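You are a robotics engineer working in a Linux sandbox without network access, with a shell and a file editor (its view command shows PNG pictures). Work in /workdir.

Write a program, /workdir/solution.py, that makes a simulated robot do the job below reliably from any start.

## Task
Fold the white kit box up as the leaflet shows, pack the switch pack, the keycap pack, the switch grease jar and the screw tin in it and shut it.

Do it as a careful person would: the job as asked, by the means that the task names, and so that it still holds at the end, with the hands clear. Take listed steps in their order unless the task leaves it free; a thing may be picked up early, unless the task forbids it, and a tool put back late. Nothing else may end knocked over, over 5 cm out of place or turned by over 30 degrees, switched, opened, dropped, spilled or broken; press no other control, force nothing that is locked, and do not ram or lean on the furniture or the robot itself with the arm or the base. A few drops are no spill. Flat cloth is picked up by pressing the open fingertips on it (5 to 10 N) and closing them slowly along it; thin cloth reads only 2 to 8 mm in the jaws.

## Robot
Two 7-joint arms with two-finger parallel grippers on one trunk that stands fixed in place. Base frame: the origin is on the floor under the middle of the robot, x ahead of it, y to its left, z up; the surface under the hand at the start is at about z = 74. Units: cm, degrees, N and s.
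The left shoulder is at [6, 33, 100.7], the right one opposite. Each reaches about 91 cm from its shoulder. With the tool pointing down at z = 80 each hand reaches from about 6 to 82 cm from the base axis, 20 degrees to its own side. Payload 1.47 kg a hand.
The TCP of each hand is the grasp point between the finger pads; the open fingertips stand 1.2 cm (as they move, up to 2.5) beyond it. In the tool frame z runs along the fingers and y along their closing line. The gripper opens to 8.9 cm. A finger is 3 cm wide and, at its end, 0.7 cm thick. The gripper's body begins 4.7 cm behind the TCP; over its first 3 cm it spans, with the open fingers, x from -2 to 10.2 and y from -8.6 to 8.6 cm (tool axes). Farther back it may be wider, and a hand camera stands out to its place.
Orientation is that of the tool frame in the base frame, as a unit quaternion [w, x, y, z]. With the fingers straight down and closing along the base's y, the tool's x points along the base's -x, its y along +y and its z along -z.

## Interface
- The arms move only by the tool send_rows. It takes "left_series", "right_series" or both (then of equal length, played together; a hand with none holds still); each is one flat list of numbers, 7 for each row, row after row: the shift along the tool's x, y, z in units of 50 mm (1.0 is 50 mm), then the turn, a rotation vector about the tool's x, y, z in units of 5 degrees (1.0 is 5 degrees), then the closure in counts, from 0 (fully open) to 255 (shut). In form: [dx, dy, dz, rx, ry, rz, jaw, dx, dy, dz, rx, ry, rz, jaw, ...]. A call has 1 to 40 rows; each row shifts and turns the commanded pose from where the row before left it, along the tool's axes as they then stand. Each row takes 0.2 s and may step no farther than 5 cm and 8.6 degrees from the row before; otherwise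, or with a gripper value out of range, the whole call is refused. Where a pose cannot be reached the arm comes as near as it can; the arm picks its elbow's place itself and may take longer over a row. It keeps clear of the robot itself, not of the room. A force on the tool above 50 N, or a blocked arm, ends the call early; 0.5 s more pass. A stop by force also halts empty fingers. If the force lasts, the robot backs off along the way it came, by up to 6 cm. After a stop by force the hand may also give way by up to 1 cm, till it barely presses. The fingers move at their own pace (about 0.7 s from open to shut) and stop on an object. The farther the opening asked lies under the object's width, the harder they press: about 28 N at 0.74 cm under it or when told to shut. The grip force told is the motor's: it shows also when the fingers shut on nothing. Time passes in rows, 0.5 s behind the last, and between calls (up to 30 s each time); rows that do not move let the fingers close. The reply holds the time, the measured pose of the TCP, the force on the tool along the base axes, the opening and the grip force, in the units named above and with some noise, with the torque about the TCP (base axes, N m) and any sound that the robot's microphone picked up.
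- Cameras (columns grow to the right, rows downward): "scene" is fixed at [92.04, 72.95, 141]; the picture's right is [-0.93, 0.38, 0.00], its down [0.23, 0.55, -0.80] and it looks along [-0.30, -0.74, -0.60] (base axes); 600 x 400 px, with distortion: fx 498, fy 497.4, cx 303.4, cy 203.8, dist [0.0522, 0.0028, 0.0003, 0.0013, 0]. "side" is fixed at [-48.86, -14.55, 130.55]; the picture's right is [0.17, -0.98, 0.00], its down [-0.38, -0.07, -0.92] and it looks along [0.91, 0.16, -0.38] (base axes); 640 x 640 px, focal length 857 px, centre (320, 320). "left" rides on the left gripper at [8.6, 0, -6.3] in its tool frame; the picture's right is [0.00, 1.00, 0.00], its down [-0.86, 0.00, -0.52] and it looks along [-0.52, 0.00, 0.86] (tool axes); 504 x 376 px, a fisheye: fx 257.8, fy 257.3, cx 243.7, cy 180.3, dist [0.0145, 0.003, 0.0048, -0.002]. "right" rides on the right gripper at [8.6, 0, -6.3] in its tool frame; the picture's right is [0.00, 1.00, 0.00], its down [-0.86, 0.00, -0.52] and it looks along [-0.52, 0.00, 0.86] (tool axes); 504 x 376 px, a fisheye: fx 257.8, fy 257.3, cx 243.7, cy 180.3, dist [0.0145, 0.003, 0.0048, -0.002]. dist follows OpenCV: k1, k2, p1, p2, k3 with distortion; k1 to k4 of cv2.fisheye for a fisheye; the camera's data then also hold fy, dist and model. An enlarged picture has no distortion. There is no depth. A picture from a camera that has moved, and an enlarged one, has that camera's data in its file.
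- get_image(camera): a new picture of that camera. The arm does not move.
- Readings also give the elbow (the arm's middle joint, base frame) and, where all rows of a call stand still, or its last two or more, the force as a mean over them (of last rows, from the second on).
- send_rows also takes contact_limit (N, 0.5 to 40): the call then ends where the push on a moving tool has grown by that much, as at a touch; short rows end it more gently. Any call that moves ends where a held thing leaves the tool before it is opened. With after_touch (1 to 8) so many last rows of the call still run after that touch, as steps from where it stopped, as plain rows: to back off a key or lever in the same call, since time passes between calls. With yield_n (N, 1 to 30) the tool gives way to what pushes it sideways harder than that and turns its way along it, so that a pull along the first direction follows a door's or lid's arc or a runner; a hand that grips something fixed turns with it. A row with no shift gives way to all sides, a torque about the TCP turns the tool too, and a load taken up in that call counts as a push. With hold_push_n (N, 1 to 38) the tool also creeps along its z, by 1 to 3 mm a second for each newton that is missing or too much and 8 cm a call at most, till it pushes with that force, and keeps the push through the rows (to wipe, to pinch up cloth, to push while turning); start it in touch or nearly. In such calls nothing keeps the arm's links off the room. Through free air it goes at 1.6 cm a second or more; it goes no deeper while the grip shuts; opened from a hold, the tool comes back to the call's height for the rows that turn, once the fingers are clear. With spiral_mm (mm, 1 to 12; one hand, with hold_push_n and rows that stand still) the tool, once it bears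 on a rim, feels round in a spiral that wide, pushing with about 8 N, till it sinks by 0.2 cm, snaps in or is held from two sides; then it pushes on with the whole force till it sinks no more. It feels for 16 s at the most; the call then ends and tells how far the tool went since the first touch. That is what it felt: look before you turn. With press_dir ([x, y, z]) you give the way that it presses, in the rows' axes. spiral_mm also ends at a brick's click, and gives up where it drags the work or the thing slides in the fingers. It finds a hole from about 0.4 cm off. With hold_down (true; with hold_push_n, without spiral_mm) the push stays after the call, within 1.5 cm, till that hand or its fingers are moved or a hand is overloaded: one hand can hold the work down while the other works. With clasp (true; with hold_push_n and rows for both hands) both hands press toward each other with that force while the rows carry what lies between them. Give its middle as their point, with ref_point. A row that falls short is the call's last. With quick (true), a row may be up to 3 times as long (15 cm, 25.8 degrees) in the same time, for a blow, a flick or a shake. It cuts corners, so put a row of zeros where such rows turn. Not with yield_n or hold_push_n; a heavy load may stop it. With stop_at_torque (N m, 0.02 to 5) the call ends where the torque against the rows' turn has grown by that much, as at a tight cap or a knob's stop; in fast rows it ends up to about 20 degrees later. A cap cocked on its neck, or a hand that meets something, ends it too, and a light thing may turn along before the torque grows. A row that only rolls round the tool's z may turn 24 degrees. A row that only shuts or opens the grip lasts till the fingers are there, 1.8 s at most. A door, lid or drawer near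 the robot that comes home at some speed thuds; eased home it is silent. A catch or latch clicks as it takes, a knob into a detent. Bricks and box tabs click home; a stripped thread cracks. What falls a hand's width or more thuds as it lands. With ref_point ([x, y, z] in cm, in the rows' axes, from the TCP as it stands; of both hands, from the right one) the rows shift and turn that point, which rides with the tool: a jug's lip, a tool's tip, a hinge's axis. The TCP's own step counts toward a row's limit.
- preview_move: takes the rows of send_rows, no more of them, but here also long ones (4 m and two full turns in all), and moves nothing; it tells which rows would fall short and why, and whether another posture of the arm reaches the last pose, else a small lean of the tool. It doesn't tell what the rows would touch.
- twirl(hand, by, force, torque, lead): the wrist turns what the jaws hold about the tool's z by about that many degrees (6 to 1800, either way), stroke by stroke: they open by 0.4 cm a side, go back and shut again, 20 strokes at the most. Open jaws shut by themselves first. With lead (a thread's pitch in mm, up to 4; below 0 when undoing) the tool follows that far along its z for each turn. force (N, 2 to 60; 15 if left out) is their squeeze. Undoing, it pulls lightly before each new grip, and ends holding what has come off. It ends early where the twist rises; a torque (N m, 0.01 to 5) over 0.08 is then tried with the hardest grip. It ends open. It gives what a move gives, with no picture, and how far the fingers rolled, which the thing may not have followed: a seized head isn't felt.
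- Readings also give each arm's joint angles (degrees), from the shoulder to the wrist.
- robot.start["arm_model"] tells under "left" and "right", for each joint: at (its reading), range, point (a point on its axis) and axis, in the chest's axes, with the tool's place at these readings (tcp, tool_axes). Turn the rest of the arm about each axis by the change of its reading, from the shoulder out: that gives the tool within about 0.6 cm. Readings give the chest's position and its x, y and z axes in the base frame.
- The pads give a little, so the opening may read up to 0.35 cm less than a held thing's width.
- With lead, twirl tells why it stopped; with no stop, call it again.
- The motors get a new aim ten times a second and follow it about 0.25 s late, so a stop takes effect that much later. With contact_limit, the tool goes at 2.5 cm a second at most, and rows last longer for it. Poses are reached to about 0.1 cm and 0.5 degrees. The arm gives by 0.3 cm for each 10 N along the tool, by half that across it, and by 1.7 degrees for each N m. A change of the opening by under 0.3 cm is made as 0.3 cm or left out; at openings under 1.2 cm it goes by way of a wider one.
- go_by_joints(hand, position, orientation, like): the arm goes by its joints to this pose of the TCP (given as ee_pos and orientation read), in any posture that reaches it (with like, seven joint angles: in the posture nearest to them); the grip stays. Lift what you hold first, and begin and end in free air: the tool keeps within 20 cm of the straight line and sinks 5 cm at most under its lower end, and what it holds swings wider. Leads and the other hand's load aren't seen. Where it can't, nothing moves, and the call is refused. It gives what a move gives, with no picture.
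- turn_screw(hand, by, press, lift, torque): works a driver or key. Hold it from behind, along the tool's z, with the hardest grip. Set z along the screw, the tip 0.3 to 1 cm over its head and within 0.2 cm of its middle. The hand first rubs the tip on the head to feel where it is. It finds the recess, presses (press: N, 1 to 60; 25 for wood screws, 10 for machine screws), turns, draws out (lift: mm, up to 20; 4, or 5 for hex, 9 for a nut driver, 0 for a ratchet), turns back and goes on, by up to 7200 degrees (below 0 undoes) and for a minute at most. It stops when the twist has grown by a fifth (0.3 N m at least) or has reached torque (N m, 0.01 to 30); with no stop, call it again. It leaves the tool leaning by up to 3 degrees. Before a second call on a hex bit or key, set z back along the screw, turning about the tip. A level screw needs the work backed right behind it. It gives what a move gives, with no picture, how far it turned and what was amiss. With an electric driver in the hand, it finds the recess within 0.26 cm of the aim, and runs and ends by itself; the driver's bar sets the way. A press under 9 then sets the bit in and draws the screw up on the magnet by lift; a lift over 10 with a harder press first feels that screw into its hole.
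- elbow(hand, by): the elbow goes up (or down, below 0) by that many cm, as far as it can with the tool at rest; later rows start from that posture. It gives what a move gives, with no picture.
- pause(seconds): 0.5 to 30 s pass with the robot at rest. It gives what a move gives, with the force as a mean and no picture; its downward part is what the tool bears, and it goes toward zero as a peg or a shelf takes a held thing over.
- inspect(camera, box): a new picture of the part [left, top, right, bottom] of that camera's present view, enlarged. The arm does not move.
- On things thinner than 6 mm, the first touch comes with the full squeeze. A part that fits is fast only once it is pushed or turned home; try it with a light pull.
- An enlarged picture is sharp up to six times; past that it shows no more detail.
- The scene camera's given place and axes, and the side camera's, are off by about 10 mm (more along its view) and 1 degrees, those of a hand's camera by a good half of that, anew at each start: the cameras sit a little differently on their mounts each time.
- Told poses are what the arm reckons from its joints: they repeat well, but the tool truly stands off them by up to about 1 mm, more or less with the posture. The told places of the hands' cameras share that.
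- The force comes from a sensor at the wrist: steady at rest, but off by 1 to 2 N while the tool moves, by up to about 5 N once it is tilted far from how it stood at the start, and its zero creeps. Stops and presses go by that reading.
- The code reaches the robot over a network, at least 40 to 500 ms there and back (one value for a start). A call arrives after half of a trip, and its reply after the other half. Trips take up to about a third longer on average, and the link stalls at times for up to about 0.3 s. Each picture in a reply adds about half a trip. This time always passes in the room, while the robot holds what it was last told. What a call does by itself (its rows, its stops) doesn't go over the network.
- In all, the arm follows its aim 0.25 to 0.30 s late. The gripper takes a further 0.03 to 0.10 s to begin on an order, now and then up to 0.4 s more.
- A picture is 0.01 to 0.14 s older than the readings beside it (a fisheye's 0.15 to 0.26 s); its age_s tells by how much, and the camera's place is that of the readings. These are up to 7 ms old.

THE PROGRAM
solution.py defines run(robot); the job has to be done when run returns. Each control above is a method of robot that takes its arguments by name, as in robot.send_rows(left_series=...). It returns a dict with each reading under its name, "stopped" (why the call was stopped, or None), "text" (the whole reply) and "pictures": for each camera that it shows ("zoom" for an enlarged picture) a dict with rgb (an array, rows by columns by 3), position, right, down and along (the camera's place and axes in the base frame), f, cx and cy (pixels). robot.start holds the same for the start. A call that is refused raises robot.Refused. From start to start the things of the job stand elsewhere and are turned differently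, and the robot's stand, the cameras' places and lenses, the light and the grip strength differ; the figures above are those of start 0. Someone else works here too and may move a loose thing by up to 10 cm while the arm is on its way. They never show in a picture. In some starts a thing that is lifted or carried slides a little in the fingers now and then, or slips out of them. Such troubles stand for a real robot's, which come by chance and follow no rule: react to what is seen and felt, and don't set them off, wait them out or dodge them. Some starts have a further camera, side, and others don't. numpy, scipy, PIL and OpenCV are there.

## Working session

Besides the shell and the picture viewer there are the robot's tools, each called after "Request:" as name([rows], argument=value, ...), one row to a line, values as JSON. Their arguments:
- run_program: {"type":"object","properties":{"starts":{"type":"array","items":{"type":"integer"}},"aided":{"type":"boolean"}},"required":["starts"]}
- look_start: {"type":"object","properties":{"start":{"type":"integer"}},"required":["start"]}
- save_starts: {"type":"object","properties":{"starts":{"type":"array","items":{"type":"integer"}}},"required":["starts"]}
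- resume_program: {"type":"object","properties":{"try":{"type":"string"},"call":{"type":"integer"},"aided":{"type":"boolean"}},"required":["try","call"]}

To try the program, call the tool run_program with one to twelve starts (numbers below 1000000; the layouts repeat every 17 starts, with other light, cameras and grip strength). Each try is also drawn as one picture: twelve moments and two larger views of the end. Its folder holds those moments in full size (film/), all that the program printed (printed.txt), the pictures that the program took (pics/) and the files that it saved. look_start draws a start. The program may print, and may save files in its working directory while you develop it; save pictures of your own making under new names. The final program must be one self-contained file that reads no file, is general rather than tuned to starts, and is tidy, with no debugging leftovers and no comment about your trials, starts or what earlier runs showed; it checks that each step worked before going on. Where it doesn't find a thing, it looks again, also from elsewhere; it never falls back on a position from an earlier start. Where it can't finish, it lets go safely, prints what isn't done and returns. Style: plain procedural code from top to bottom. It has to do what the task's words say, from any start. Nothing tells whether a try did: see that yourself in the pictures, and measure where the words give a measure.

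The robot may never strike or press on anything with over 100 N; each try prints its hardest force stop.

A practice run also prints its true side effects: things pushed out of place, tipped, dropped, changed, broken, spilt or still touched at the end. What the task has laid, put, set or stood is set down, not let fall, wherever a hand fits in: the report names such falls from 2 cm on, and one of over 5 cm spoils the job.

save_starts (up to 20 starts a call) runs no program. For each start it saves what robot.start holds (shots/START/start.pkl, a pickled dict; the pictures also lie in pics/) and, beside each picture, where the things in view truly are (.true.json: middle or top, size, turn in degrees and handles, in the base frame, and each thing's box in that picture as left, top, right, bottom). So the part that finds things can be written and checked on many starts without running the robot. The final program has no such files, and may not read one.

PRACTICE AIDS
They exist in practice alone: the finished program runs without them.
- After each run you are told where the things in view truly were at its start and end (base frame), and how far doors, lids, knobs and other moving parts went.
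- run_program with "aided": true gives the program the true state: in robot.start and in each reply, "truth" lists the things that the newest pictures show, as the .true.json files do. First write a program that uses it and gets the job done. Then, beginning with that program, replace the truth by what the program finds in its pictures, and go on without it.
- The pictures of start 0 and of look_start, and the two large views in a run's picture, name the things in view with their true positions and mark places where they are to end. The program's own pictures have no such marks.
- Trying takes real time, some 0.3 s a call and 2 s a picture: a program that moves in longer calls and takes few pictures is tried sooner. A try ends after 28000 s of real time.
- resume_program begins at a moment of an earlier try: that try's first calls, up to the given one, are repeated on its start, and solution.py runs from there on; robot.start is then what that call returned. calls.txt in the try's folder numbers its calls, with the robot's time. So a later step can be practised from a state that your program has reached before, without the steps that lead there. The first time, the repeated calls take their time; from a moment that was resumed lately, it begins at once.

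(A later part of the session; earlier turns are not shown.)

Request:
run_program(starts=[104,106], aided=true)

```text
start 104: the program ran to its end; ended at 75 s after 43 calls; force stops 0; side effects: none; picture: runs/073_start104/film.png
truly, at the start (base frame, cm): white kit box middle [57.3, -11.8, 74.1], turned -138.0 degrees; switch pack middle [71.5, 8.6, 74.9], turned -114.0 degrees; white kit box inside top [57.4, -11.9, 74.3], turned -138.0 degrees; keycap pack middle [82.2, 7.6, 74.8], turned -113.0 degrees; switch grease jar middle [74.4, 0.8, 75.0], turned 104.0 degrees; screw tin middle [76.6, 17.5, 74.8], turned -41.0 degrees; white kit box right front ear middle [42.1, -13.7, 74.1], turned to -0.0 degrees (shut 90.0, open 0.0); white kit box right side middle [48.0, -20.2, 74.1], turned to 0.0 degrees (shut 90.0, open 0.0); white kit box right back ear middle [53.7, -26.5, 74.1], turned to 0.0 degrees (shut 90.0, open 0.0); white kit box front wall middle [51.6, -5.4, 74.1], turned to -0.0 degrees (shut 90.0, open 0.0); white kit box wall top middle [49.7, -3.4, 74.1], turned to -0.0 degrees (shut 90.0, open 0.0); white kit box inner wall middle [47.9, -1.4, 74.1], turned to -0.0 degrees (shut 90.0, open 0.0); white kit box back wall middle [63.1, -18.2, 74.1], turned to -0.0 degrees (shut 90.0, open 0.0); white kit box left front ear middle [60.8, 3.1, 74.1], turned to -0.0 degrees (shut 90.0, open 0.0); white kit box right lid wing middle [60.1, -32.0, 74.1], turned to 0.0 degrees (shut 90.0, open 0.0); white kit box lid middle [68.4, -24.2, 74.1], turned to -0.0 degrees (shut 90.0, open 0.0)
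truly, at the end (base frame, cm): white kit box middle [57.3, -11.8, 74.1], turned -138.0 degrees; switch pack middle [71.5, 8.6, 74.9], turned -114.0 degrees; white kit box inside top [57.4, -11.9, 74.3], turned -138.0 degrees; keycap pack middle [82.2, 7.6, 74.8], turned -113.0 degrees; switch grease jar middle [74.4, 0.8, 75.0], turned 104.0 degrees; screw tin middle [76.6, 17.5, 74.8], turned -41.0 degrees; white kit box right side middle [48.0, -20.2, 74.2], turned to 0.0 degrees (shut 90.0, open 0.0); white kit box left side middle [66.7, -3.4, 74.2], turned to 0.1 degrees (shut 90.0, open 0.0); white kit box right back ear middle [53.7, -26.5, 74.2], turned to 0.0 degrees (shut 90.0, open 0.0); white kit box back wall middle [63.1, -18.2, 74.2], turned to 0.0 degrees (shut 90.0, open 0.0); white kit box front wall middle [51.6, -5.4, 74.2], turned to 0.0 degrees (shut 90.0, open 0.0); white kit box right front ear middle [42.1, -13.7, 74.2], turned to -0.0 degrees (shut 90.0, open 0.0); white kit box left back ear middle [72.3, -9.8, 74.2], turned to 0.1 degrees (shut 90.0, open 0.0); white kit box left front ear middle [60.8, 3.1, 74.2], turned to 0.0 degrees (shut 90.0, open 0.0); white kit box wall top middle [49.7, -3.4, 74.2], turned to -0.0 degrees (shut 90.0, open 0.0); white kit box inner wall middle [47.9, -1.4, 74.2], turned to -0.0 degrees (shut 90.0, open 0.0)
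truly, parts that move: white kit box right front ear turns from 90 (shut) to 0 (open) degrees: -0 at the start, -0 to -0 on the way, -0 at the end; white kit box right side turns from 90 (shut) to 0 (open) degrees: 0 at the start, 0 to 0 on the way, 0 at the end; white kit box right back ear turns from 90 (shut) to 0 (open) degrees: 0 at the start, 0 to 0 on the way, 0 at the end; white kit box front wall turns from 90 (shut) to 0 (open) degrees: -0 at the start, -0 to -0 on the way, 0 at the end; white kit box wall top turns from 90 (shut) to 0 (open) degrees: -0 at the start, -0 to -0 on the way, -0 at the end; white kit box inner wall turns from 90 (shut) to 0 (open) degrees: -0 at the start, -0 to -0 on the way, -0 at the end; white kit box back wall turns from 90 (shut) to 0 (open) degrees: -0 at the start, -0 to 0.1 on the way, 0 at the end; white kit box left front ear turns from 90 (shut) to 0 (open) degrees: -0 at the start, -0 to -0 on the way, 0 at the end
Stopped: test while holding. Not done: fold the sides up; fold the four ears in; roll and lock the front wall; square the left back ear; fold the lid's wings and flap; fold the back wall; pack the four things; shut the lid.

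start 106: the program ran to its end; ended at 109 s after 53 calls; force stops 0; side effects: none; picture: runs/073_start106/film.png
truly, at the start (base frame, cm): white kit box middle [44.7, -11.1, 74.1], turned -138.0 degrees; switch pack middle [62.7, 4.8, 74.9], turned -118.0 degrees; white kit box inside top [44.8, -11.2, 74.3], turned -138.0 degrees; keycap pack middle [63.4, 23.6, 74.8], turned 49.0 degrees; switch grease jar middle [59.2, 13.8, 75.0], turned 123.0 degrees; screw tin middle [69.0, 16.3, 74.8], turned -104.0 degrees; white kit box left front ear middle [48.1, 3.8, 74.1], turned to -0.0 degrees (shut 90.0, open 0.0); white kit box right side middle [35.3, -19.5, 74.1], turned to 0.0 degrees (shut 90.0, open 0.0); white kit box right front ear middle [29.5, -13.0, 74.1], turned to -0.0 degrees (shut 90.0, open 0.0); white kit box front wall middle [38.9, -4.7, 74.1], turned to -0.0 degrees (shut 90.0, open 0.0); white kit box wall top middle [37.1, -2.7, 74.1], turned to -0.0 degrees (shut 90.0, open 0.0); white kit box inner wall middle [35.3, -0.7, 74.1], turned to -0.0 degrees (shut 90.0, open 0.0); white kit box left side middle [54.0, -2.7, 74.1], turned to 0.0 degrees (shut 90.0, open 0.0); white kit box right back ear middle [41.0, -25.8, 74.1], turned to 0.0 degrees (shut 90.0, open 0.0); white kit box back wall middle [50.4, -17.5, 74.1], turned to -0.0 degrees (shut 90.0, open 0.0); kit box leaflet middle [87.4, 7.5, 87.3], turned -134.0 degrees
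truly, at the end (base frame, cm): white kit box middle [44.7, -11.1, 74.1], turned -138.0 degrees; switch pack middle [62.7, 4.8, 74.9], turned -118.0 degrees; white kit box inside top [44.8, -11.2, 74.3], turned -138.0 degrees; keycap pack middle [63.4, 23.6, 74.8], turned 49.0 degrees; switch grease jar middle [59.2, 13.8, 75.0], turned 123.0 degrees; screw tin middle [69.0, 16.3, 74.8], turned -104.0 degrees; white kit box left side middle [54.0, -2.7, 74.1], turned to 0.0 degrees (shut 90.0, open 0.0); white kit box left back ear middle [59.7, -9.0, 74.1], turned to 0.0 degrees (shut 90.0, open 0.0); white kit box left front ear middle [48.1, 3.8, 74.1], turned to -0.0 degrees (shut 90.0, open 0.0); white kit box right lid wing middle [47.5, -31.3, 74.1], turned to 0.0 degrees (shut 90.0, open 0.0); white kit box right back ear middle [41.0, -25.8, 74.1], turned to 0.0 degrees (shut 90.0, open 0.0); kit box leaflet middle [87.4, 7.5, 87.3], turned -134.0 degrees; white kit box left lid wing middle [64.5, -16.0, 74.1], turned to 0.0 degrees (shut 90.0, open 0.0); white kit box lid middle [55.8, -23.4, 74.1], turned to -0.0 degrees (shut 90.0, open 0.0); white kit box right side middle [35.3, -19.5, 74.1], turned to 0.0 degrees (shut 90.0, open 0.0); white kit box lid flap middle [60.9, -29.1, 74.1], turned to 0.0 degrees (shut 90.0, open 0.0)
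truly, parts that move: white kit box left front ear turns from 90 (shut) to 0 (open) degrees: -0 at the start, -0 to -0 on the way, -0 at the end; white kit box right side turns from 90 (shut) to 0 (open) degrees: 0 at the start, 0 to 0 on the way, 0 at the end; white kit box right front ear turns from 90 (shut) to 0 (open) degrees: -0 at the start, -0 to -0 on the way, -0 at the end; white kit box front wall turns from 90 (shut) to 0 (open) degrees: -0 at the start, -0 to -0 on the way, -0 at the end; white kit box wall top turns from 90 (shut) to 0 (open) degrees: -0 at the start, -0 to -0 on the way, -0 at the end; white kit box inner wall turns from 90 (shut) to 0 (open) degrees: -0 at the start, -0 to -0 on the way, -0 at the end; white kit box left side turns from 90 (shut) to 0 (open) degrees: 0 at the start, 0 to 0 on the way, 0 at the end; white kit box right back ear turns from 90 (shut) to 0 (open) degrees: 0 at the start, 0 to 0 on the way, 0 at the end
Stopped: test while carrying. Not done: fold the sides up; fold the four ears in; roll and lock the front wall; square the left back ear; fold the lid's wings and flap; fold the back wall; pack the four things; shut the lid.
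```

```bash
cd /workdir; cp /tmp/final.py solution.py
```

```text
(no output)
```

Request:
run_program(starts=[110,111,112,113,114,115,116,217,318,419,520,621])

```text
start 110: the program ran to its end; ended at 1168 s after 588 calls; force stops 0; side effects: none; picture: runs/074_start110/film.png
truly, at the start (base frame, cm): white kit box middle [50.3, -27.3, 74.1], turned -149.0 degrees; switch pack middle [65.8, -13.8, 74.9], turned 46.0 degrees; white kit box inside top [50.3, -27.5, 74.3], turned -149.0 degrees; keycap pack middle [80.5, -1.3, 74.8], turned -22.0 degrees; switch grease jar middle [61.8, -1.2, 75.0], turned 152.0 degrees; screw tin middle [68.3, -5.1, 74.8], turned 82.0 degrees; white kit box right side middle [39.5, -33.8, 74.1], turned to 0.0 degrees (shut 90.0, open 0.0); white kit box right back ear middle [43.9, -41.1, 74.1], turned to 0.0 degrees (shut 90.0, open 0.0); white kit box right front ear middle [35.0, -26.3, 74.1], turned to -0.0 degrees (shut 90.0, open 0.0); white kit box back wall middle [54.7, -34.7, 74.1], turned to -0.0 degrees (shut 90.0, open 0.0); white kit box front wall middle [45.8, -20.0, 74.1], turned to -0.0 degrees (shut 90.0, open 0.0); white kit box right lid wing middle [49.2, -47.7, 74.1], turned to 0.0 degrees (shut 90.0, open 0.0); white kit box wall top middle [44.4, -17.6, 74.1], turned to -0.0 degrees (shut 90.0, open 0.0); white kit box inner wall middle [43.0, -15.3, 74.1], turned to -0.0 degrees (shut 90.0, open 0.0); white kit box lid middle [58.9, -41.6, 74.1], turned to -0.0 degrees (shut 90.0, open 0.0); white kit box left side middle [61.0, -20.8, 74.1], turned to 0.0 degrees (shut 90.0, open 0.0)
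truly, at the end (base frame, cm): white kit box middle [40.7, -19.2, 74.1], turned -140.0 degrees; switch pack middle [45.2, -16.0, 75.2], turned 130.0 degrees; white kit box inside top [40.8, -19.3, 74.3], turned -140.0 degrees; keycap pack middle [42.0, -19.4, 75.1], turned 131.0 degrees; switch grease jar middle [35.7, -21.0, 75.3], turned 132.0 degrees; screw tin middle [38.5, -24.4, 75.1], turned 78.0 degrees; white kit box lid middle [41.2, -19.8, 79.1], turned to 90.9 degrees (shut 90.0, open 0.0); white kit box wall top middle [37.0, -14.7, 79.0], turned to 81.3 degrees (shut 90.0, open 0.0); white kit box lid flap middle [37.5, -15.4, 77.4], turned to 88.5 degrees (shut 90.0, open 0.0); white kit box inner wall middle [37.2, -15.0, 76.7], turned to 97.7 degrees (shut 90.0, open 0.0); white kit box front wall middle [36.8, -14.5, 76.6], turned to 89.5 degrees (shut 90.0, open 0.0); white kit box back wall middle [44.8, -24.0, 76.6], turned to 87.2 degrees (shut 90.0, open 0.0); white kit box left lid wing middle [48.5, -13.2, 77.4], turned to 88.0 degrees (shut 90.0, open 0.0); white kit box right lid wing middle [33.5, -25.8, 77.4], turned to 87.7 degrees (shut 90.0, open 0.0); white kit box left front ear middle [42.5, -10.1, 76.6], turned to 89.6 degrees (shut 90.0, open 0.0); white kit box right front ear middle [31.4, -19.4, 76.6], turned to 89.6 degrees (shut 90.0, open 0.0)
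truly, parts that move: white kit box right side turns from 90 (shut) to 0 (open) degrees: 0 at the start, 0 to 138.8 on the way, 89.4 at the end; white kit box right back ear turns from 90 (shut) to 0 (open) degrees: 0 at the start, -8.8 to 171.2 on the way, 90.5 at the end; white kit box right front ear turns from 90 (shut) to 0 (open) degrees: -0 at the start, -8.8 to 131.5 on the way, 89.6 at the end; white kit box back wall turns from 90 (shut) to 0 (open) degrees: -0 at the start, -0.3 to 87.2 on the way, 87.2 at the end; white kit box front wall turns from 90 (shut) to 0 (open) degrees: -0 at the start, -0 to 91.8 on the way, 89.5 at the end; white kit box right lid wing turns from 90 (shut) to 0 (open) degrees: 0 at the start, 0 to 144.3 on the way, 87.7 at the end; white kit box wall top turns from 90 (shut) to 0 (open) degrees: -0 at the start, -0.5 to 98.5 on the way, 81.3 at the end; white kit box inner wall turns from 90 (shut) to 0 (open) degrees: -0 at the start, -0.3 to 108.7 on the way, 97.7 at the end
What the left hand held slipped out of its fingers.
The box is folded, packed and shut.

start 111: the program ran to its end; ended at 1038 s after 574 calls; force stops 0; side effects: none; picture: runs/074_start111/film.png
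truly, at the start (base frame, cm): white kit box middle [53.4, -11.2, 74.1], turned -141.0 degrees; switch pack middle [73.4, 1.1, 74.9], turned -156.0 degrees; white kit box inside top [53.5, -11.4, 74.3], turned -141.0 degrees; keycap pack middle [87.6, 13.3, 74.8], turned -11.0 degrees; switch grease jar middle [70.0, 16.4, 75.0], turned -173.0 degrees; screw tin middle [77.6, 17.8, 74.8], turned 48.0 degrees; white kit box back wall middle [58.8, -17.9, 74.1], turned to -0.0 degrees (shut 90.0, open 0.0); white kit box lid middle [63.9, -24.1, 74.1], turned to -0.0 degrees (shut 90.0, open 0.0); white kit box right lid wing middle [55.2, -31.6, 74.1], turned to 0.0 degrees (shut 90.0, open 0.0); white kit box right back ear middle [49.1, -25.8, 74.1], turned to 0.0 degrees (shut 90.0, open 0.0); white kit box lid flap middle [68.7, -30.1, 74.1], turned to 0.0 degrees (shut 90.0, open 0.0); white kit box left lid wing middle [73.0, -17.1, 74.1], turned to 0.0 degrees (shut 90.0, open 0.0); white kit box right side middle [43.7, -19.2, 74.1], turned to 0.0 degrees (shut 90.0, open 0.0); white kit box left back ear middle [68.5, -9.9, 74.1], turned to 0.0 degrees (shut 90.0, open 0.0); white kit box left side middle [63.2, -3.3, 74.1], turned to 0.0 degrees (shut 90.0, open 0.0); white kit box front wall middle [48.0, -4.6, 74.1], turned to -0.0 degrees (shut 90.0, open 0.0)
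truly, at the end (base frame, cm): white kit box middle [44.5, -10.3, 74.1], turned -129.0 degrees; switch pack middle [48.3, -6.3, 75.2], turned -39.0 degrees; white kit box inside top [44.6, -10.4, 74.3], turned -129.0 degrees; keycap pack middle [45.7, -10.2, 75.1], turned 141.0 degrees; switch grease jar middle [40.0, -13.1, 75.3], turned 177.0 degrees; screw tin middle [43.1, -16.0, 75.1], turned 54.0 degrees; white kit box lid middle [45.0, -10.8, 79.0], turned to 91.7 degrees (shut 90.0, open 0.0); white kit box wall top middle [40.0, -6.6, 79.0], turned to 81.8 degrees (shut 90.0, open 0.0); white kit box lid flap middle [40.6, -7.1, 77.2], turned to 87.8 degrees (shut 90.0, open 0.0); white kit box inner wall middle [40.2, -6.9, 76.7], turned to 97.3 degrees (shut 90.0, open 0.0); white kit box front wall middle [39.7, -6.4, 76.6], turned to 89.5 degrees (shut 90.0, open 0.0); white kit box back wall middle [49.3, -14.3, 76.6], turned to 87.3 degrees (shut 90.0, open 0.0); white kit box left lid wing middle [51.0, -3.0, 77.3], turned to 88.1 degrees (shut 90.0, open 0.0); white kit box right lid wing middle [38.6, -18.1, 77.3], turned to 87.7 degrees (shut 90.0, open 0.0); white kit box left front ear middle [44.6, -1.0, 76.6], turned to 89.6 degrees (shut 90.0, open 0.0); white kit box right front ear middle [35.4, -12.2, 76.6], turned to 89.6 degrees (shut 90.0, open 0.0)
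truly, parts that move: white kit box back wall turns from 90 (shut) to 0 (open) degrees: -0 at the start, -0.1 to 87.3 on the way, 87.3 at the end; white kit box lid turns from 90 (shut) to 0 (open) degrees: -0 at the start, -1.6 to 92.9 on the way, 91.7 at the end; white kit box right lid wing turns from 90 (shut) to 0 (open) degrees: 0 at the start, 0 to 145.7 on the way, 87.7 at the end; white kit box right back ear turns from 90 (shut) to 0 (open) degrees: 0 at the start, -9 to 168.7 on the way, 88.4 at the end; white kit box lid flap turns from 90 (shut) to 0 (open) degrees: 0 at the start, 0 to 127.2 on the way, 87.8 at the end; white kit box left lid wing turns from 90 (shut) to 0 (open) degrees: 0 at the start, 0 to 149.6 on the way, 88.1 at the end; white kit box right side turns from 90 (shut) to 0 (open) degrees: 0 at the start, 0 to 138.9 on the way, 89.5 at the end; white kit box left back ear turns from 90 (shut) to 0 (open) degrees: 0 at the start, -7.5 to 171.6 on the way, 89.4 at the end
The box is folded, packed and shut.

start 112: the program ran to its end; ended at 1224 s after 594 calls; force stops 0; side effects: none; picture: runs/074_start112/film.png
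truly, at the start (base frame, cm): white kit box middle [51.4, -8.5, 74.1], turned -124.0 degrees; switch pack middle [84.7, 17.5, 74.9], turned 153.0 degrees; white kit box inside top [51.6, -8.6, 74.3], turned -124.0 degrees; keycap pack middle [70.6, 19.6, 74.8], turned -62.0 degrees; switch grease jar middle [69.2, 8.7, 75.0], turned -55.0 degrees; screw tin middle [73.4, 1.8, 74.8], turned 36.0 degrees; white kit box right side middle [44.5, -19.0, 74.1], turned to 0.0 degrees (shut 90.0, open 0.0); white kit box right front ear middle [37.2, -14.1, 74.1], turned to -0.0 degrees (shut 90.0, open 0.0); white kit box front wall middle [44.3, -3.8, 74.1], turned to -0.0 degrees (shut 90.0, open 0.0); white kit box right back ear middle [51.6, -23.7, 74.1], turned to 0.0 degrees (shut 90.0, open 0.0); white kit box wall top middle [42.0, -2.3, 74.1], turned to -0.0 degrees (shut 90.0, open 0.0); white kit box inner wall middle [39.7, -0.8, 74.1], turned to -0.0 degrees (shut 90.0, open 0.0); white kit box back wall middle [58.6, -13.3, 74.1], turned to -0.0 degrees (shut 90.0, open 0.0); white kit box left front ear middle [51.1, 6.8, 74.1], turned to -0.0 degrees (shut 90.0, open 0.0); white kit box right lid wing middle [59.2, -27.4, 74.1], turned to 0.0 degrees (shut 90.0, open 0.0); white kit box lid middle [65.3, -17.7, 74.1], turned to -0.0 degrees (shut 90.0, open 0.0)
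truly, at the end (base frame, cm): white kit box middle [46.3, -8.6, 74.1], turned -129.0 degrees; switch pack middle [49.9, -4.6, 75.2], turned 142.0 degrees; white kit box inside top [46.5, -8.7, 74.3], turned -129.0 degrees; keycap pack middle [47.6, -8.7, 75.1], turned -39.0 degrees; switch grease jar middle [41.6, -11.5, 75.3], turned -52.0 degrees; screw tin middle [44.9, -14.2, 75.1], turned 40.0 degrees; white kit box lid middle [46.9, -9.1, 79.0], turned to 92.5 degrees (shut 90.0, open 0.0); white kit box wall top middle [41.8, -4.9, 79.0], turned to 81.7 degrees (shut 90.0, open 0.0); white kit box lid flap middle [42.4, -5.5, 77.0], turned to 87.1 degrees (shut 90.0, open 0.0); white kit box inner wall middle [42.1, -5.2, 76.7], turned to 97.3 degrees (shut 90.0, open 0.0); white kit box front wall middle [41.5, -4.7, 76.6], turned to 89.5 degrees (shut 90.0, open 0.0); white kit box back wall middle [51.2, -12.5, 76.6], turned to 87.4 degrees (shut 90.0, open 0.0); white kit box right lid wing middle [40.5, -16.5, 77.2], turned to 87.7 degrees (shut 90.0, open 0.0); white kit box left lid wing middle [52.7, -1.3, 77.2], turned to 90.7 degrees (shut 90.0, open 0.0); white kit box right front ear middle [37.2, -10.6, 76.6], turned to 89.6 degrees (shut 90.0, open 0.0); white kit box left front ear middle [46.3, 0.7, 76.6], turned to 89.6 degrees (shut 90.0, open 0.0)
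truly, parts that move: white kit box right side turns from 90 (shut) to 0 (open) degrees: 0 at the start, 0 to 137.3 on the way, 89.6 at the end; white kit box right front ear turns from 90 (shut) to 0 (open) degrees: -0 at the start, -5.8 to 130.5 on the way, 89.6 at the end; white kit box front wall turns from 90 (shut) to 0 (open) degrees: -0 at the start, -0 to 94.1 on the way, 89.5 at the end; white kit box right back ear turns from 90 (shut) to 0 (open) degrees: 0 at the start, -5.7 to 171.6 on the way, 91.1 at the end; white kit box wall top turns from 90 (shut) to 0 (open) degrees: -0 at the start, -0.4 to 98.1 on the way, 81.7 at the end; white kit box inner wall turns from 90 (shut) to 0 (open) degrees: -0 at the start, -0.5 to 109.3 on the way, 97.3 at the end; white kit box back wall turns from 90 (shut) to 0 (open) degrees: -0 at the start, -0.5 to 87.4 on the way, 87.4 at the end; white kit box left front ear turns from 90 (shut) to 0 (open) degrees: -0 at the start, -7.9 to 128.2 on the way, 89.6 at the end
The front wall does not stand as it should yet.
The box is folded, packed and shut.

start 113: the program ran to its end; ended at 1025 s after 528 calls; force stops 0; side effects: none; picture: runs/074_start113/film.png
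truly, at the start (base frame, cm): white kit box middle [52.7, -7.2, 74.1], turned -139.0 degrees; switch pack middle [65.8, 9.1, 74.9], turned -143.0 degrees; white kit box inside top [52.8, -7.3, 74.3], turned -139.0 degrees; keycap pack middle [67.2, 19.9, 74.8], turned -39.0 degrees; switch grease jar middle [60.6, 12.9, 75.0], turned -80.0 degrees; screw tin middle [54.8, 16.1, 74.8], turned -49.0 degrees; white kit box right side middle [43.2, -15.4, 74.1], turned to 0.0 degrees (shut 90.0, open 0.0); white kit box right front ear middle [37.5, -8.8, 74.1], turned to -0.0 degrees (shut 90.0, open 0.0); white kit box right back ear middle [48.8, -21.9, 74.1], turned to 0.0 degrees (shut 90.0, open 0.0); white kit box front wall middle [47.1, -0.7, 74.1], turned to -0.0 degrees (shut 90.0, open 0.0); white kit box left front ear middle [56.5, 7.6, 74.1], turned to -0.0 degrees (shut 90.0, open 0.0); white kit box wall top middle [45.3, 1.4, 74.1], turned to -0.0 degrees (shut 90.0, open 0.0); white kit box back wall middle [58.3, -13.7, 74.1], turned to -0.0 degrees (shut 90.0, open 0.0); white kit box inner wall middle [43.6, 3.4, 74.1], turned to -0.0 degrees (shut 90.0, open 0.0); white kit box right lid wing middle [55.1, -27.5, 74.1], turned to 0.0 degrees (shut 90.0, open 0.0); white kit box lid middle [63.6, -19.8, 74.1], turned to -0.0 degrees (shut 90.0, open 0.0)
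truly, at the end (base frame, cm): white kit box middle [37.1, -5.2, 74.1], turned -126.0 degrees; switch pack middle [40.6, -1.1, 75.2], turned 145.0 degrees; white kit box inside top [37.2, -5.3, 74.3], turned -126.0 degrees; keycap pack middle [38.3, -5.2, 75.1], turned -36.0 degrees; switch grease jar middle [32.6, -8.2, 75.3], turned -86.0 degrees; screw tin middle [35.9, -10.9, 75.1], turned -54.0 degrees; white kit box lid middle [37.7, -5.6, 79.0], turned to 92.1 degrees (shut 90.0, open 0.0); white kit box wall top middle [32.3, -1.8, 79.0], turned to 80.9 degrees (shut 90.0, open 0.0); white kit box lid flap middle [33.0, -2.3, 77.1], turned to 87.4 degrees (shut 90.0, open 0.0); white kit box inner wall middle [32.6, -2.0, 76.7], turned to 98.1 degrees (shut 90.0, open 0.0); white kit box front wall middle [32.0, -1.6, 76.6], turned to 89.5 degrees (shut 90.0, open 0.0); white kit box back wall middle [42.2, -8.8, 76.6], turned to 87.3 degrees (shut 90.0, open 0.0); white kit box right lid wing middle [31.7, -13.4, 77.3], turned to 87.7 degrees (shut 90.0, open 0.0); white kit box left lid wing middle [43.1, 2.5, 77.2], turned to 90.2 degrees (shut 90.0, open 0.0); white kit box right front ear middle [28.1, -7.7, 76.6], turned to 89.6 degrees (shut 90.0, open 0.0); white kit box right back ear middle [37.5, -14.7, 76.6], turned to 89.4 degrees (shut 90.0, open 0.0)
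truly, parts that move: white kit box right side turns from 90 (shut) to 0 (open) degrees: 0 at the start, 0 to 139.3 on the way, 89.5 at the end; white kit box right front ear turns from 90 (shut) to 0 (open) degrees: -0 at the start, -10 to 131.1 on the way, 89.6 at the end; white kit box right back ear turns from 90 (shut) to 0 (open) degrees: 0 at the start, -10 to 170.6 on the way, 89.4 at the end; white kit box front wall turns from 90 (shut) to 0 (open) degrees: -0 at the start, -0 to 91.7 on the way, 89.5 at the end; white kit box left front ear turns from 90 (shut) to 0 (open) degrees: -0 at the start, -8.2 to 129 on the way, 89.6 at the end; white kit box wall top turns from 90 (shut) to 0 (open) degrees: -0 at the start, -0.1 to 98.3 on the way, 80.9 at the end; white kit box back wall turns from 90 (shut) to 0 (open) degrees: -0 at the start, -0.1 to 87.3 on the way, 87.3 at the end; white kit box inner wall turns from 90 (shut) to 0 (open) degrees: -0 at the start, -0.5 to 110.2 on the way, 98.1 at the end
The box is folded, packed and shut.

start 114: the program ran to its end; ended at 1027 s after 588 calls; force stops 0; side effects: none; picture: runs/074_start114/film.png
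truly, at the start (base frame, cm): white kit box middle [45.2, -9.0, 74.1], turned -112.0 degrees; switch pack middle [75.8, 23.5, 74.9], turned 83.0 degrees; white kit box inside top [45.3, -9.1, 74.3], turned -112.0 degrees; keycap pack middle [70.3, 5.0, 74.8], turned 160.0 degrees; switch grease jar middle [66.5, 11.8, 75.0], turned -86.0 degrees; screw tin middle [58.0, 10.2, 74.8], turned -146.0 degrees; white kit box right side middle [40.4, -20.7, 74.1], turned to 0.0 degrees (shut 90.0, open 0.0); white kit box back wall middle [53.1, -12.2, 74.1], turned to -0.0 degrees (shut 90.0, open 0.0); white kit box front wall middle [37.2, -5.8, 74.1], turned to -0.0 degrees (shut 90.0, open 0.0); white kit box right back ear middle [48.3, -23.8, 74.1], turned to 0.0 degrees (shut 90.0, open 0.0); white kit box right front ear middle [32.3, -17.4, 74.1], turned to -0.0 degrees (shut 90.0, open 0.0); white kit box wall top middle [34.7, -4.8, 74.1], turned to -0.0 degrees (shut 90.0, open 0.0); white kit box inner wall middle [32.2, -3.8, 74.1], turned to -0.0 degrees (shut 90.0, open 0.0); white kit box lid middle [60.6, -15.3, 74.1], turned to -0.0 degrees (shut 90.0, open 0.0); white kit box right lid wing middle [56.5, -26.0, 74.1], turned to 0.0 degrees (shut 90.0, open 0.0); white kit box left side middle [49.9, 2.6, 74.1], turned to 0.0 degrees (shut 90.0, open 0.0)
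truly, at the end (base frame, cm): white kit box middle [41.1, -7.0, 74.1], turned -128.0 degrees; switch pack middle [44.5, -2.8, 75.2], turned 141.0 degrees; white kit box inside top [41.2, -7.1, 74.3], turned -128.0 degrees; keycap pack middle [42.3, -6.9, 75.1], turned -39.0 degrees; switch grease jar middle [36.5, -9.8, 75.3], turned -94.0 degrees; screw tin middle [53.4, 13.2, 74.8], turned -142.0 degrees; white kit box right lid wing middle [46.2, -23.6, 81.3], turned to 85.4 degrees (shut 90.0, open 0.0); white kit box left side middle [47.4, 1.0, 76.6], turned to 89.2 degrees (shut 90.0, open 0.0); white kit box left front ear middle [41.0, 2.3, 76.6], turned to 89.6 degrees (shut 90.0, open 0.0); white kit box left back ear middle [50.3, -4.7, 76.6], turned to 89.5 degrees (shut 90.0, open 0.0); white kit box lid flap middle [56.2, -19.0, 84.5], turned to 76.1 degrees (shut 90.0, open 0.0); white kit box left lid wing middle [58.4, -8.3, 81.3], turned to 90.6 degrees (shut 90.0, open 0.0); white kit box wall top middle [36.5, -3.3, 79.0], turned to 81.2 degrees (shut 90.0, open 0.0); white kit box lid middle [52.9, -16.3, 79.7], turned to -0.7 degrees (shut 90.0, open 0.0); white kit box right back ear middle [41.0, -16.4, 76.6], turned to 90.2 degrees (shut 90.0, open 0.0); white kit box inner wall middle [36.8, -3.6, 76.7], turned to 97.9 degrees (shut 90.0, open 0.0)
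truly, parts that move: white kit box right side turns from 90 (shut) to 0 (open) degrees: 0 at the start, 0 to 138.9 on the way, 89.3 at the end; white kit box back wall turns from 90 (shut) to 0 (open) degrees: -0 at the start, -0.3 to 46.2 on the way, 32.1 at the end; white kit box front wall turns from 90 (shut) to 0 (open) degrees: -0 at the start, -0 to 92.9 on the way, 89.5 at the end; white kit box right back ear turns from 90 (shut) to 0 (open) degrees: 0 at the start, -9 to 171.8 on the way, 90.2 at the end; white kit box right front ear turns from 90 (shut) to 0 (open) degrees: -0 at the start, -9 to 129.2 on the way, 89.6 at the end; white kit box wall top turns from 90 (shut) to 0 (open) degrees: -0 at the start, -0.4 to 97.5 on the way, 81.2 at the end; white kit box inner wall turns from 90 (shut) to 0 (open) degrees: -0 at the start, -0.1 to 109.1 on the way, 97.9 at the end; white kit box lid turns from 90 (shut) to 0 (open) degrees: -0 at the start, -0.7 to 1.4 on the way, -0.7 at the end
Stopped: the screw tin could not be packed. Not done: pack the four things; shut the lid.

start 115: the program ran to its end; ended at 1283 s after 572 calls; force stops 0; side effects: none; picture: runs/074_start115/film.png
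truly, at the start (base frame, cm): white kit box middle [43.1, -17.9, 74.1], turned -80.0 degrees; switch pack middle [36.7, 7.1, 74.9], turned 129.0 degrees; white kit box inside top [43.3, -17.9, 74.3], turned -80.0 degrees; keycap pack middle [46.4, 5.8, 74.8], turned -97.0 degrees; switch grease jar middle [53.8, 22.8, 75.0], turned 82.0 degrees; screw tin middle [53.0, 5.3, 74.8], turned 20.0 degrees; white kit box back wall middle [51.5, -16.3, 74.1], turned to -0.0 degrees (shut 90.0, open 0.0); white kit box left side middle [40.8, -5.5, 74.1], turned to 0.0 degrees (shut 90.0, open 0.0); white kit box front wall middle [34.6, -19.5, 74.1], turned to -0.0 degrees (shut 90.0, open 0.0); white kit box left back ear middle [49.2, -4.0, 74.1], turned to 0.0 degrees (shut 90.0, open 0.0); white kit box wall top middle [32.0, -19.9, 74.1], turned to -0.0 degrees (shut 90.0, open 0.0); white kit box left front ear middle [32.2, -7.1, 74.1], turned to -0.0 degrees (shut 90.0, open 0.0); white kit box right side middle [45.4, -30.3, 74.1], turned to 0.0 degrees (shut 90.0, open 0.0); white kit box inner wall middle [29.3, -20.4, 74.1], turned to -0.0 degrees (shut 90.0, open 0.0); white kit box lid middle [59.4, -14.9, 74.1], turned to -0.0 degrees (shut 90.0, open 0.0); white kit box right back ear middle [53.7, -28.7, 74.1], turned to 0.0 degrees (shut 90.0, open 0.0)
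truly, at the end (base frame, cm): white kit box middle [39.3, -15.8, 74.1], turned -119.0 degrees; switch pack middle [42.1, -11.2, 75.2], turned -29.0 degrees; white kit box inside top [39.4, -15.9, 74.3], turned -119.0 degrees; keycap pack middle [40.6, -15.8, 75.1], turned -29.0 degrees; switch grease jar middle [35.1, -19.2, 75.3], turned 64.0 degrees; screw tin middle [38.9, -21.6, 75.1], turned 11.0 degrees; white kit box lid middle [39.9, -16.1, 79.0], turned to 92.1 degrees (shut 90.0, open 0.0); white kit box wall top middle [34.1, -13.0, 79.0], turned to 81.1 degrees (shut 90.0, open 0.0); white kit box lid flap middle [34.9, -13.4, 77.1], turned to 87.5 degrees (shut 90.0, open 0.0); white kit box inner wall middle [34.5, -13.2, 76.7], turned to 97.9 degrees (shut 90.0, open 0.0); white kit box back wall middle [44.8, -18.8, 76.6], turned to 87.3 degrees (shut 90.0, open 0.0); white kit box front wall middle [33.8, -12.8, 76.6], turned to 89.5 degrees (shut 90.0, open 0.0); white kit box left lid wing middle [44.3, -7.5, 77.2], turned to 91.0 degrees (shut 90.0, open 0.0); white kit box right lid wing middle [35.0, -24.6, 77.3], turned to 87.7 degrees (shut 90.0, open 0.0); white kit box right front ear middle [30.7, -19.4, 76.6], turned to 89.6 degrees (shut 90.0, open 0.0); white kit box left front ear middle [37.6, -6.6, 76.6], turned to 89.6 degrees (shut 90.0, open 0.0)
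truly, parts that move: white kit box back wall turns from 90 (shut) to 0 (open) degrees: -0 at the start, -0.3 to 87.3 on the way, 87.3 at the end; white kit box left side turns from 90 (shut) to 0 (open) degrees: 0 at the start, 0 to 136.8 on the way, 89.5 at the end; white kit box front wall turns from 90 (shut) to 0 (open) degrees: -0 at the start, -0 to 92.7 on the way, 89.5 at the end; white kit box left back ear turns from 90 (shut) to 0 (open) degrees: 0 at the start, -4.7 to 171 on the way, 89.4 at the end; white kit box wall top turns from 90 (shut) to 0 (open) degrees: -0 at the start, -0 to 98.7 on the way, 81.1 at the end; white kit box left front ear turns from 90 (shut) to 0 (open) degrees: -0 at the start, -4.7 to 132.9 on the way, 89.6 at the end; white kit box right side turns from 90 (shut) to 0 (open) degrees: 0 at the start, 0 to 139.4 on the way, 89.5 at the end; white kit box inner wall turns from 90 (shut) to 0 (open) degrees: -0 at the start, -0.1 to 109.5 on the way, 97.9 at the end
At the left side: something lies in the fingers' way.
The left side does not stand as it should yet.
What the left hand held slipped out of its fingers.
The box is folded, packed and shut.

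start 116: the program ran to its end; ended at 1097 s after 568 calls; force stops 0; side effects: none; picture: runs/074_start116/film.png
truly, at the start (base frame, cm): white kit box middle [57.4, -11.5, 74.1], turned -135.0 degrees; switch pack middle [72.0, 15.6, 74.9], turned -156.0 degrees; white kit box inside top [57.5, -11.6, 74.3], turned -135.0 degrees; keycap pack middle [82.7, 13.5, 74.8], turned -166.0 degrees; switch grease jar middle [71.7, 5.4, 75.0], turned -75.0 degrees; screw tin middle [76.3, 22.5, 74.8], turned -79.0 degrees; white kit box right front ear middle [42.3, -14.2, 74.1], turned to -0.0 degrees (shut 90.0, open 0.0); white kit box right side middle [48.5, -20.4, 74.1], turned to 0.0 degrees (shut 90.0, open 0.0); white kit box front wall middle [51.3, -5.4, 74.1], turned to -0.0 degrees (shut 90.0, open 0.0); white kit box right back ear middle [54.5, -26.4, 74.1], turned to 0.0 degrees (shut 90.0, open 0.0); white kit box wall top middle [49.3, -3.5, 74.1], turned to -0.0 degrees (shut 90.0, open 0.0); white kit box inner wall middle [47.4, -1.6, 74.1], turned to -0.0 degrees (shut 90.0, open 0.0); white kit box back wall middle [63.4, -17.6, 74.1], turned to -0.0 degrees (shut 90.0, open 0.0); white kit box right lid wing middle [61.2, -31.5, 74.1], turned to 0.0 degrees (shut 90.0, open 0.0); white kit box left front ear middle [60.0, 3.6, 74.1], turned to -0.0 degrees (shut 90.0, open 0.0); white kit box lid middle [69.1, -23.2, 74.1], turned to -0.0 degrees (shut 90.0, open 0.0)
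truly, at the end (base frame, cm): white kit box middle [44.6, -10.3, 74.1], turned -129.0 degrees; switch pack middle [48.3, -6.2, 75.2], turned 141.0 degrees; white kit box inside top [44.7, -10.4, 74.3], turned -129.0 degrees; keycap pack middle [46.0, -10.3, 75.1], turned -39.0 degrees; switch grease jar middle [40.2, -13.0, 75.3], turned -59.0 degrees; screw tin middle [43.3, -16.0, 75.1], turned -74.0 degrees; white kit box lid middle [45.1, -10.8, 79.0], turned to 91.8 degrees (shut 90.0, open 0.0); white kit box wall top middle [40.0, -6.6, 79.0], turned to 80.9 degrees (shut 90.0, open 0.0); white kit box lid flap middle [40.7, -7.2, 77.2], turned to 87.7 degrees (shut 90.0, open 0.0); white kit box inner wall middle [40.3, -6.9, 76.7], turned to 98.1 degrees (shut 90.0, open 0.0); white kit box back wall middle [49.4, -14.3, 76.6], turned to 87.3 degrees (shut 90.0, open 0.0); white kit box front wall middle [39.8, -6.4, 76.6], turned to 89.5 degrees (shut 90.0, open 0.0); white kit box left lid wing middle [51.1, -3.0, 77.3], turned to 87.7 degrees (shut 90.0, open 0.0); white kit box right lid wing middle [38.7, -18.2, 77.3], turned to 87.7 degrees (shut 90.0, open 0.0); white kit box left back ear middle [53.8, -8.2, 76.6], turned to 89.4 degrees (shut 90.0, open 0.0); white kit box left front ear middle [44.6, -1.0, 76.6], turned to 89.6 degrees (shut 90.0, open 0.0)
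truly, parts that move: white kit box right front ear turns from 90 (shut) to 0 (open) degrees: -0 at the start, -9.2 to 129.8 on the way, 89.6 at the end; white kit box right side turns from 90 (shut) to 0 (open) degrees: 0 at the start, 0 to 138.9 on the way, 89.5 at the end; white kit box front wall turns from 90 (shut) to 0 (open) degrees: -0 at the start, -0 to 92.6 on the way, 89.5 at the end; white kit box right back ear turns from 90 (shut) to 0 (open) degrees: 0 at the start, -9.2 to 169.5 on the way, 89.4 at the end; white kit box wall top turns from 90 (shut) to 0 (open) degrees: -0 at the start, -0.5 to 98.3 on the way, 80.9 at the end; white kit box inner wall turns from 90 (shut) to 0 (open) degrees: -0 at the start, -0.5 to 109.2 on the way, 98.1 at the end; white kit box back wall turns from 90 (shut) to 0 (open) degrees: -0 at the start, -0.1 to 87.3 on the way, 87.3 at the end; white kit box right lid wing turns from 90 (shut) to 0 (open) degrees: 0 at the start, 0 to 146.9 on the way, 87.7 at the end
The box is folded, packed and shut.

start 217: the program ran to its end; ended at 1231 s after 649 calls; force stops 0; side effects: none; picture: runs/074_start217/film.png
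truly, at the start (base frame, cm): white kit box middle [43.1, -17.9, 74.1], turned -80.0 degrees; switch pack middle [36.7, 7.1, 74.9], turned 129.0 degrees; white kit box inside top [43.3, -17.9, 74.3], turned -80.0 degrees; keycap pack middle [46.4, 5.8, 74.8], turned -97.0 degrees; switch grease jar middle [53.8, 22.8, 75.0], turned 82.0 degrees; screw tin middle [53.0, 5.3, 74.8], turned 20.0 degrees; kit box leaflet middle [68.5, 20.9, 87.3], turned -89.0 degrees; white kit box back wall middle [51.5, -16.3, 74.1], turned to -0.0 degrees (shut 90.0, open 0.0); white kit box left side middle [40.8, -5.5, 74.1], turned to 0.0 degrees (shut 90.0, open 0.0); white kit box front wall middle [34.6, -19.5, 74.1], turned to -0.0 degrees (shut 90.0, open 0.0); white kit box left back ear middle [49.2, -4.0, 74.1], turned to 0.0 degrees (shut 90.0, open 0.0); white kit box wall top middle [32.0, -19.9, 74.1], turned to -0.0 degrees (shut 90.0, open 0.0); white kit box left front ear middle [32.2, -7.1, 74.1], turned to -0.0 degrees (shut 90.0, open 0.0); white kit box right side middle [45.4, -30.3, 74.1], turned to 0.0 degrees (shut 90.0, open 0.0); white kit box inner wall middle [29.3, -20.4, 74.1], turned to -0.0 degrees (shut 90.0, open 0.0); white kit box lid middle [59.4, -14.9, 74.1], turned to -0.0 degrees (shut 90.0, open 0.0)
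truly, at the end (base frame, cm): white kit box middle [38.8, -15.5, 74.1], turned -118.0 degrees; switch pack middle [41.5, -11.0, 75.2], turned -28.0 degrees; white kit box inside top [38.9, -15.6, 74.3], turned -118.0 degrees; keycap pack middle [39.9, -15.4, 75.1], turned -28.0 degrees; switch grease jar middle [34.9, -19.2, 75.3], turned 51.0 degrees; screw tin middle [38.3, -21.3, 75.1], turned -3.0 degrees; white kit box lid middle [39.4, -15.8, 79.0], turned to 92.0 degrees (shut 90.0, open 0.0); white kit box wall top middle [33.6, -12.7, 79.0], turned to 81.9 degrees (shut 90.0, open 0.0); white kit box lid flap middle [34.4, -13.1, 77.1], turned to 87.6 degrees (shut 90.0, open 0.0); white kit box inner wall middle [34.0, -12.9, 76.7], turned to 97.2 degrees (shut 90.0, open 0.0); white kit box front wall middle [33.3, -12.5, 76.6], turned to 89.5 degrees (shut 90.0, open 0.0); white kit box back wall middle [44.3, -18.5, 76.6], turned to 87.3 degrees (shut 90.0, open 0.0); white kit box right lid wing middle [34.5, -24.3, 77.3], turned to 87.7 degrees (shut 90.0, open 0.0); white kit box left lid wing middle [43.8, -7.1, 77.3], turned to 88.0 degrees (shut 90.0, open 0.0); white kit box right front ear middle [30.2, -19.1, 76.6], turned to 89.6 degrees (shut 90.0, open 0.0); white kit box left front ear middle [37.1, -6.3, 76.6], turned to 89.6 degrees (shut 90.0, open 0.0)
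truly, parts that move: white kit box back wall turns from 90 (shut) to 0 (open) degrees: -0 at the start, -0.1 to 87.3 on the way, 87.3 at the end; white kit box left side turns from 90 (shut) to 0 (open) degrees: 0 at the start, 0 to 139.7 on the way, 89.5 at the end; white kit box front wall turns from 90 (shut) to 0 (open) degrees: -0 at the start, -0 to 92.7 on the way, 89.5 at the end; white kit box left back ear turns from 90 (shut) to 0 (open) degrees: 0 at the start, -10.8 to 167.6 on the way, 89.4 at the end; white kit box wall top turns from 90 (shut) to 0 (open) degrees: -0 at the start, -0 to 98.5 on the way, 81.9 at the end; white kit box left front ear turns from 90 (shut) to 0 (open) degrees: -0 at the start, -10.8 to 128.7 on the way, 89.6 at the end; white kit box right side turns from 90 (shut) to 0 (open) degrees: 0 at the start, 0 to 138.6 on the way, 89.5 at the end; white kit box inner wall turns from 90 (shut) to 0 (open) degrees: -0 at the start, -0.1 to 108.5 on the way, 97.2 at the end
At the left side: something lies in the fingers' way.
The left side does not stand as it should yet.
At the left wing: something lies in the fingers' way.
The left wing does not stand as it should yet.
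At the left wing: something lies in the fingers' way.
The left wing does not stand as it should yet.
The box is folded, packed and shut.

start 318: the program ran to its end; ended at 1012 s after 545 calls; force stops 0; side effects: none; picture: runs/074_start318/film.png
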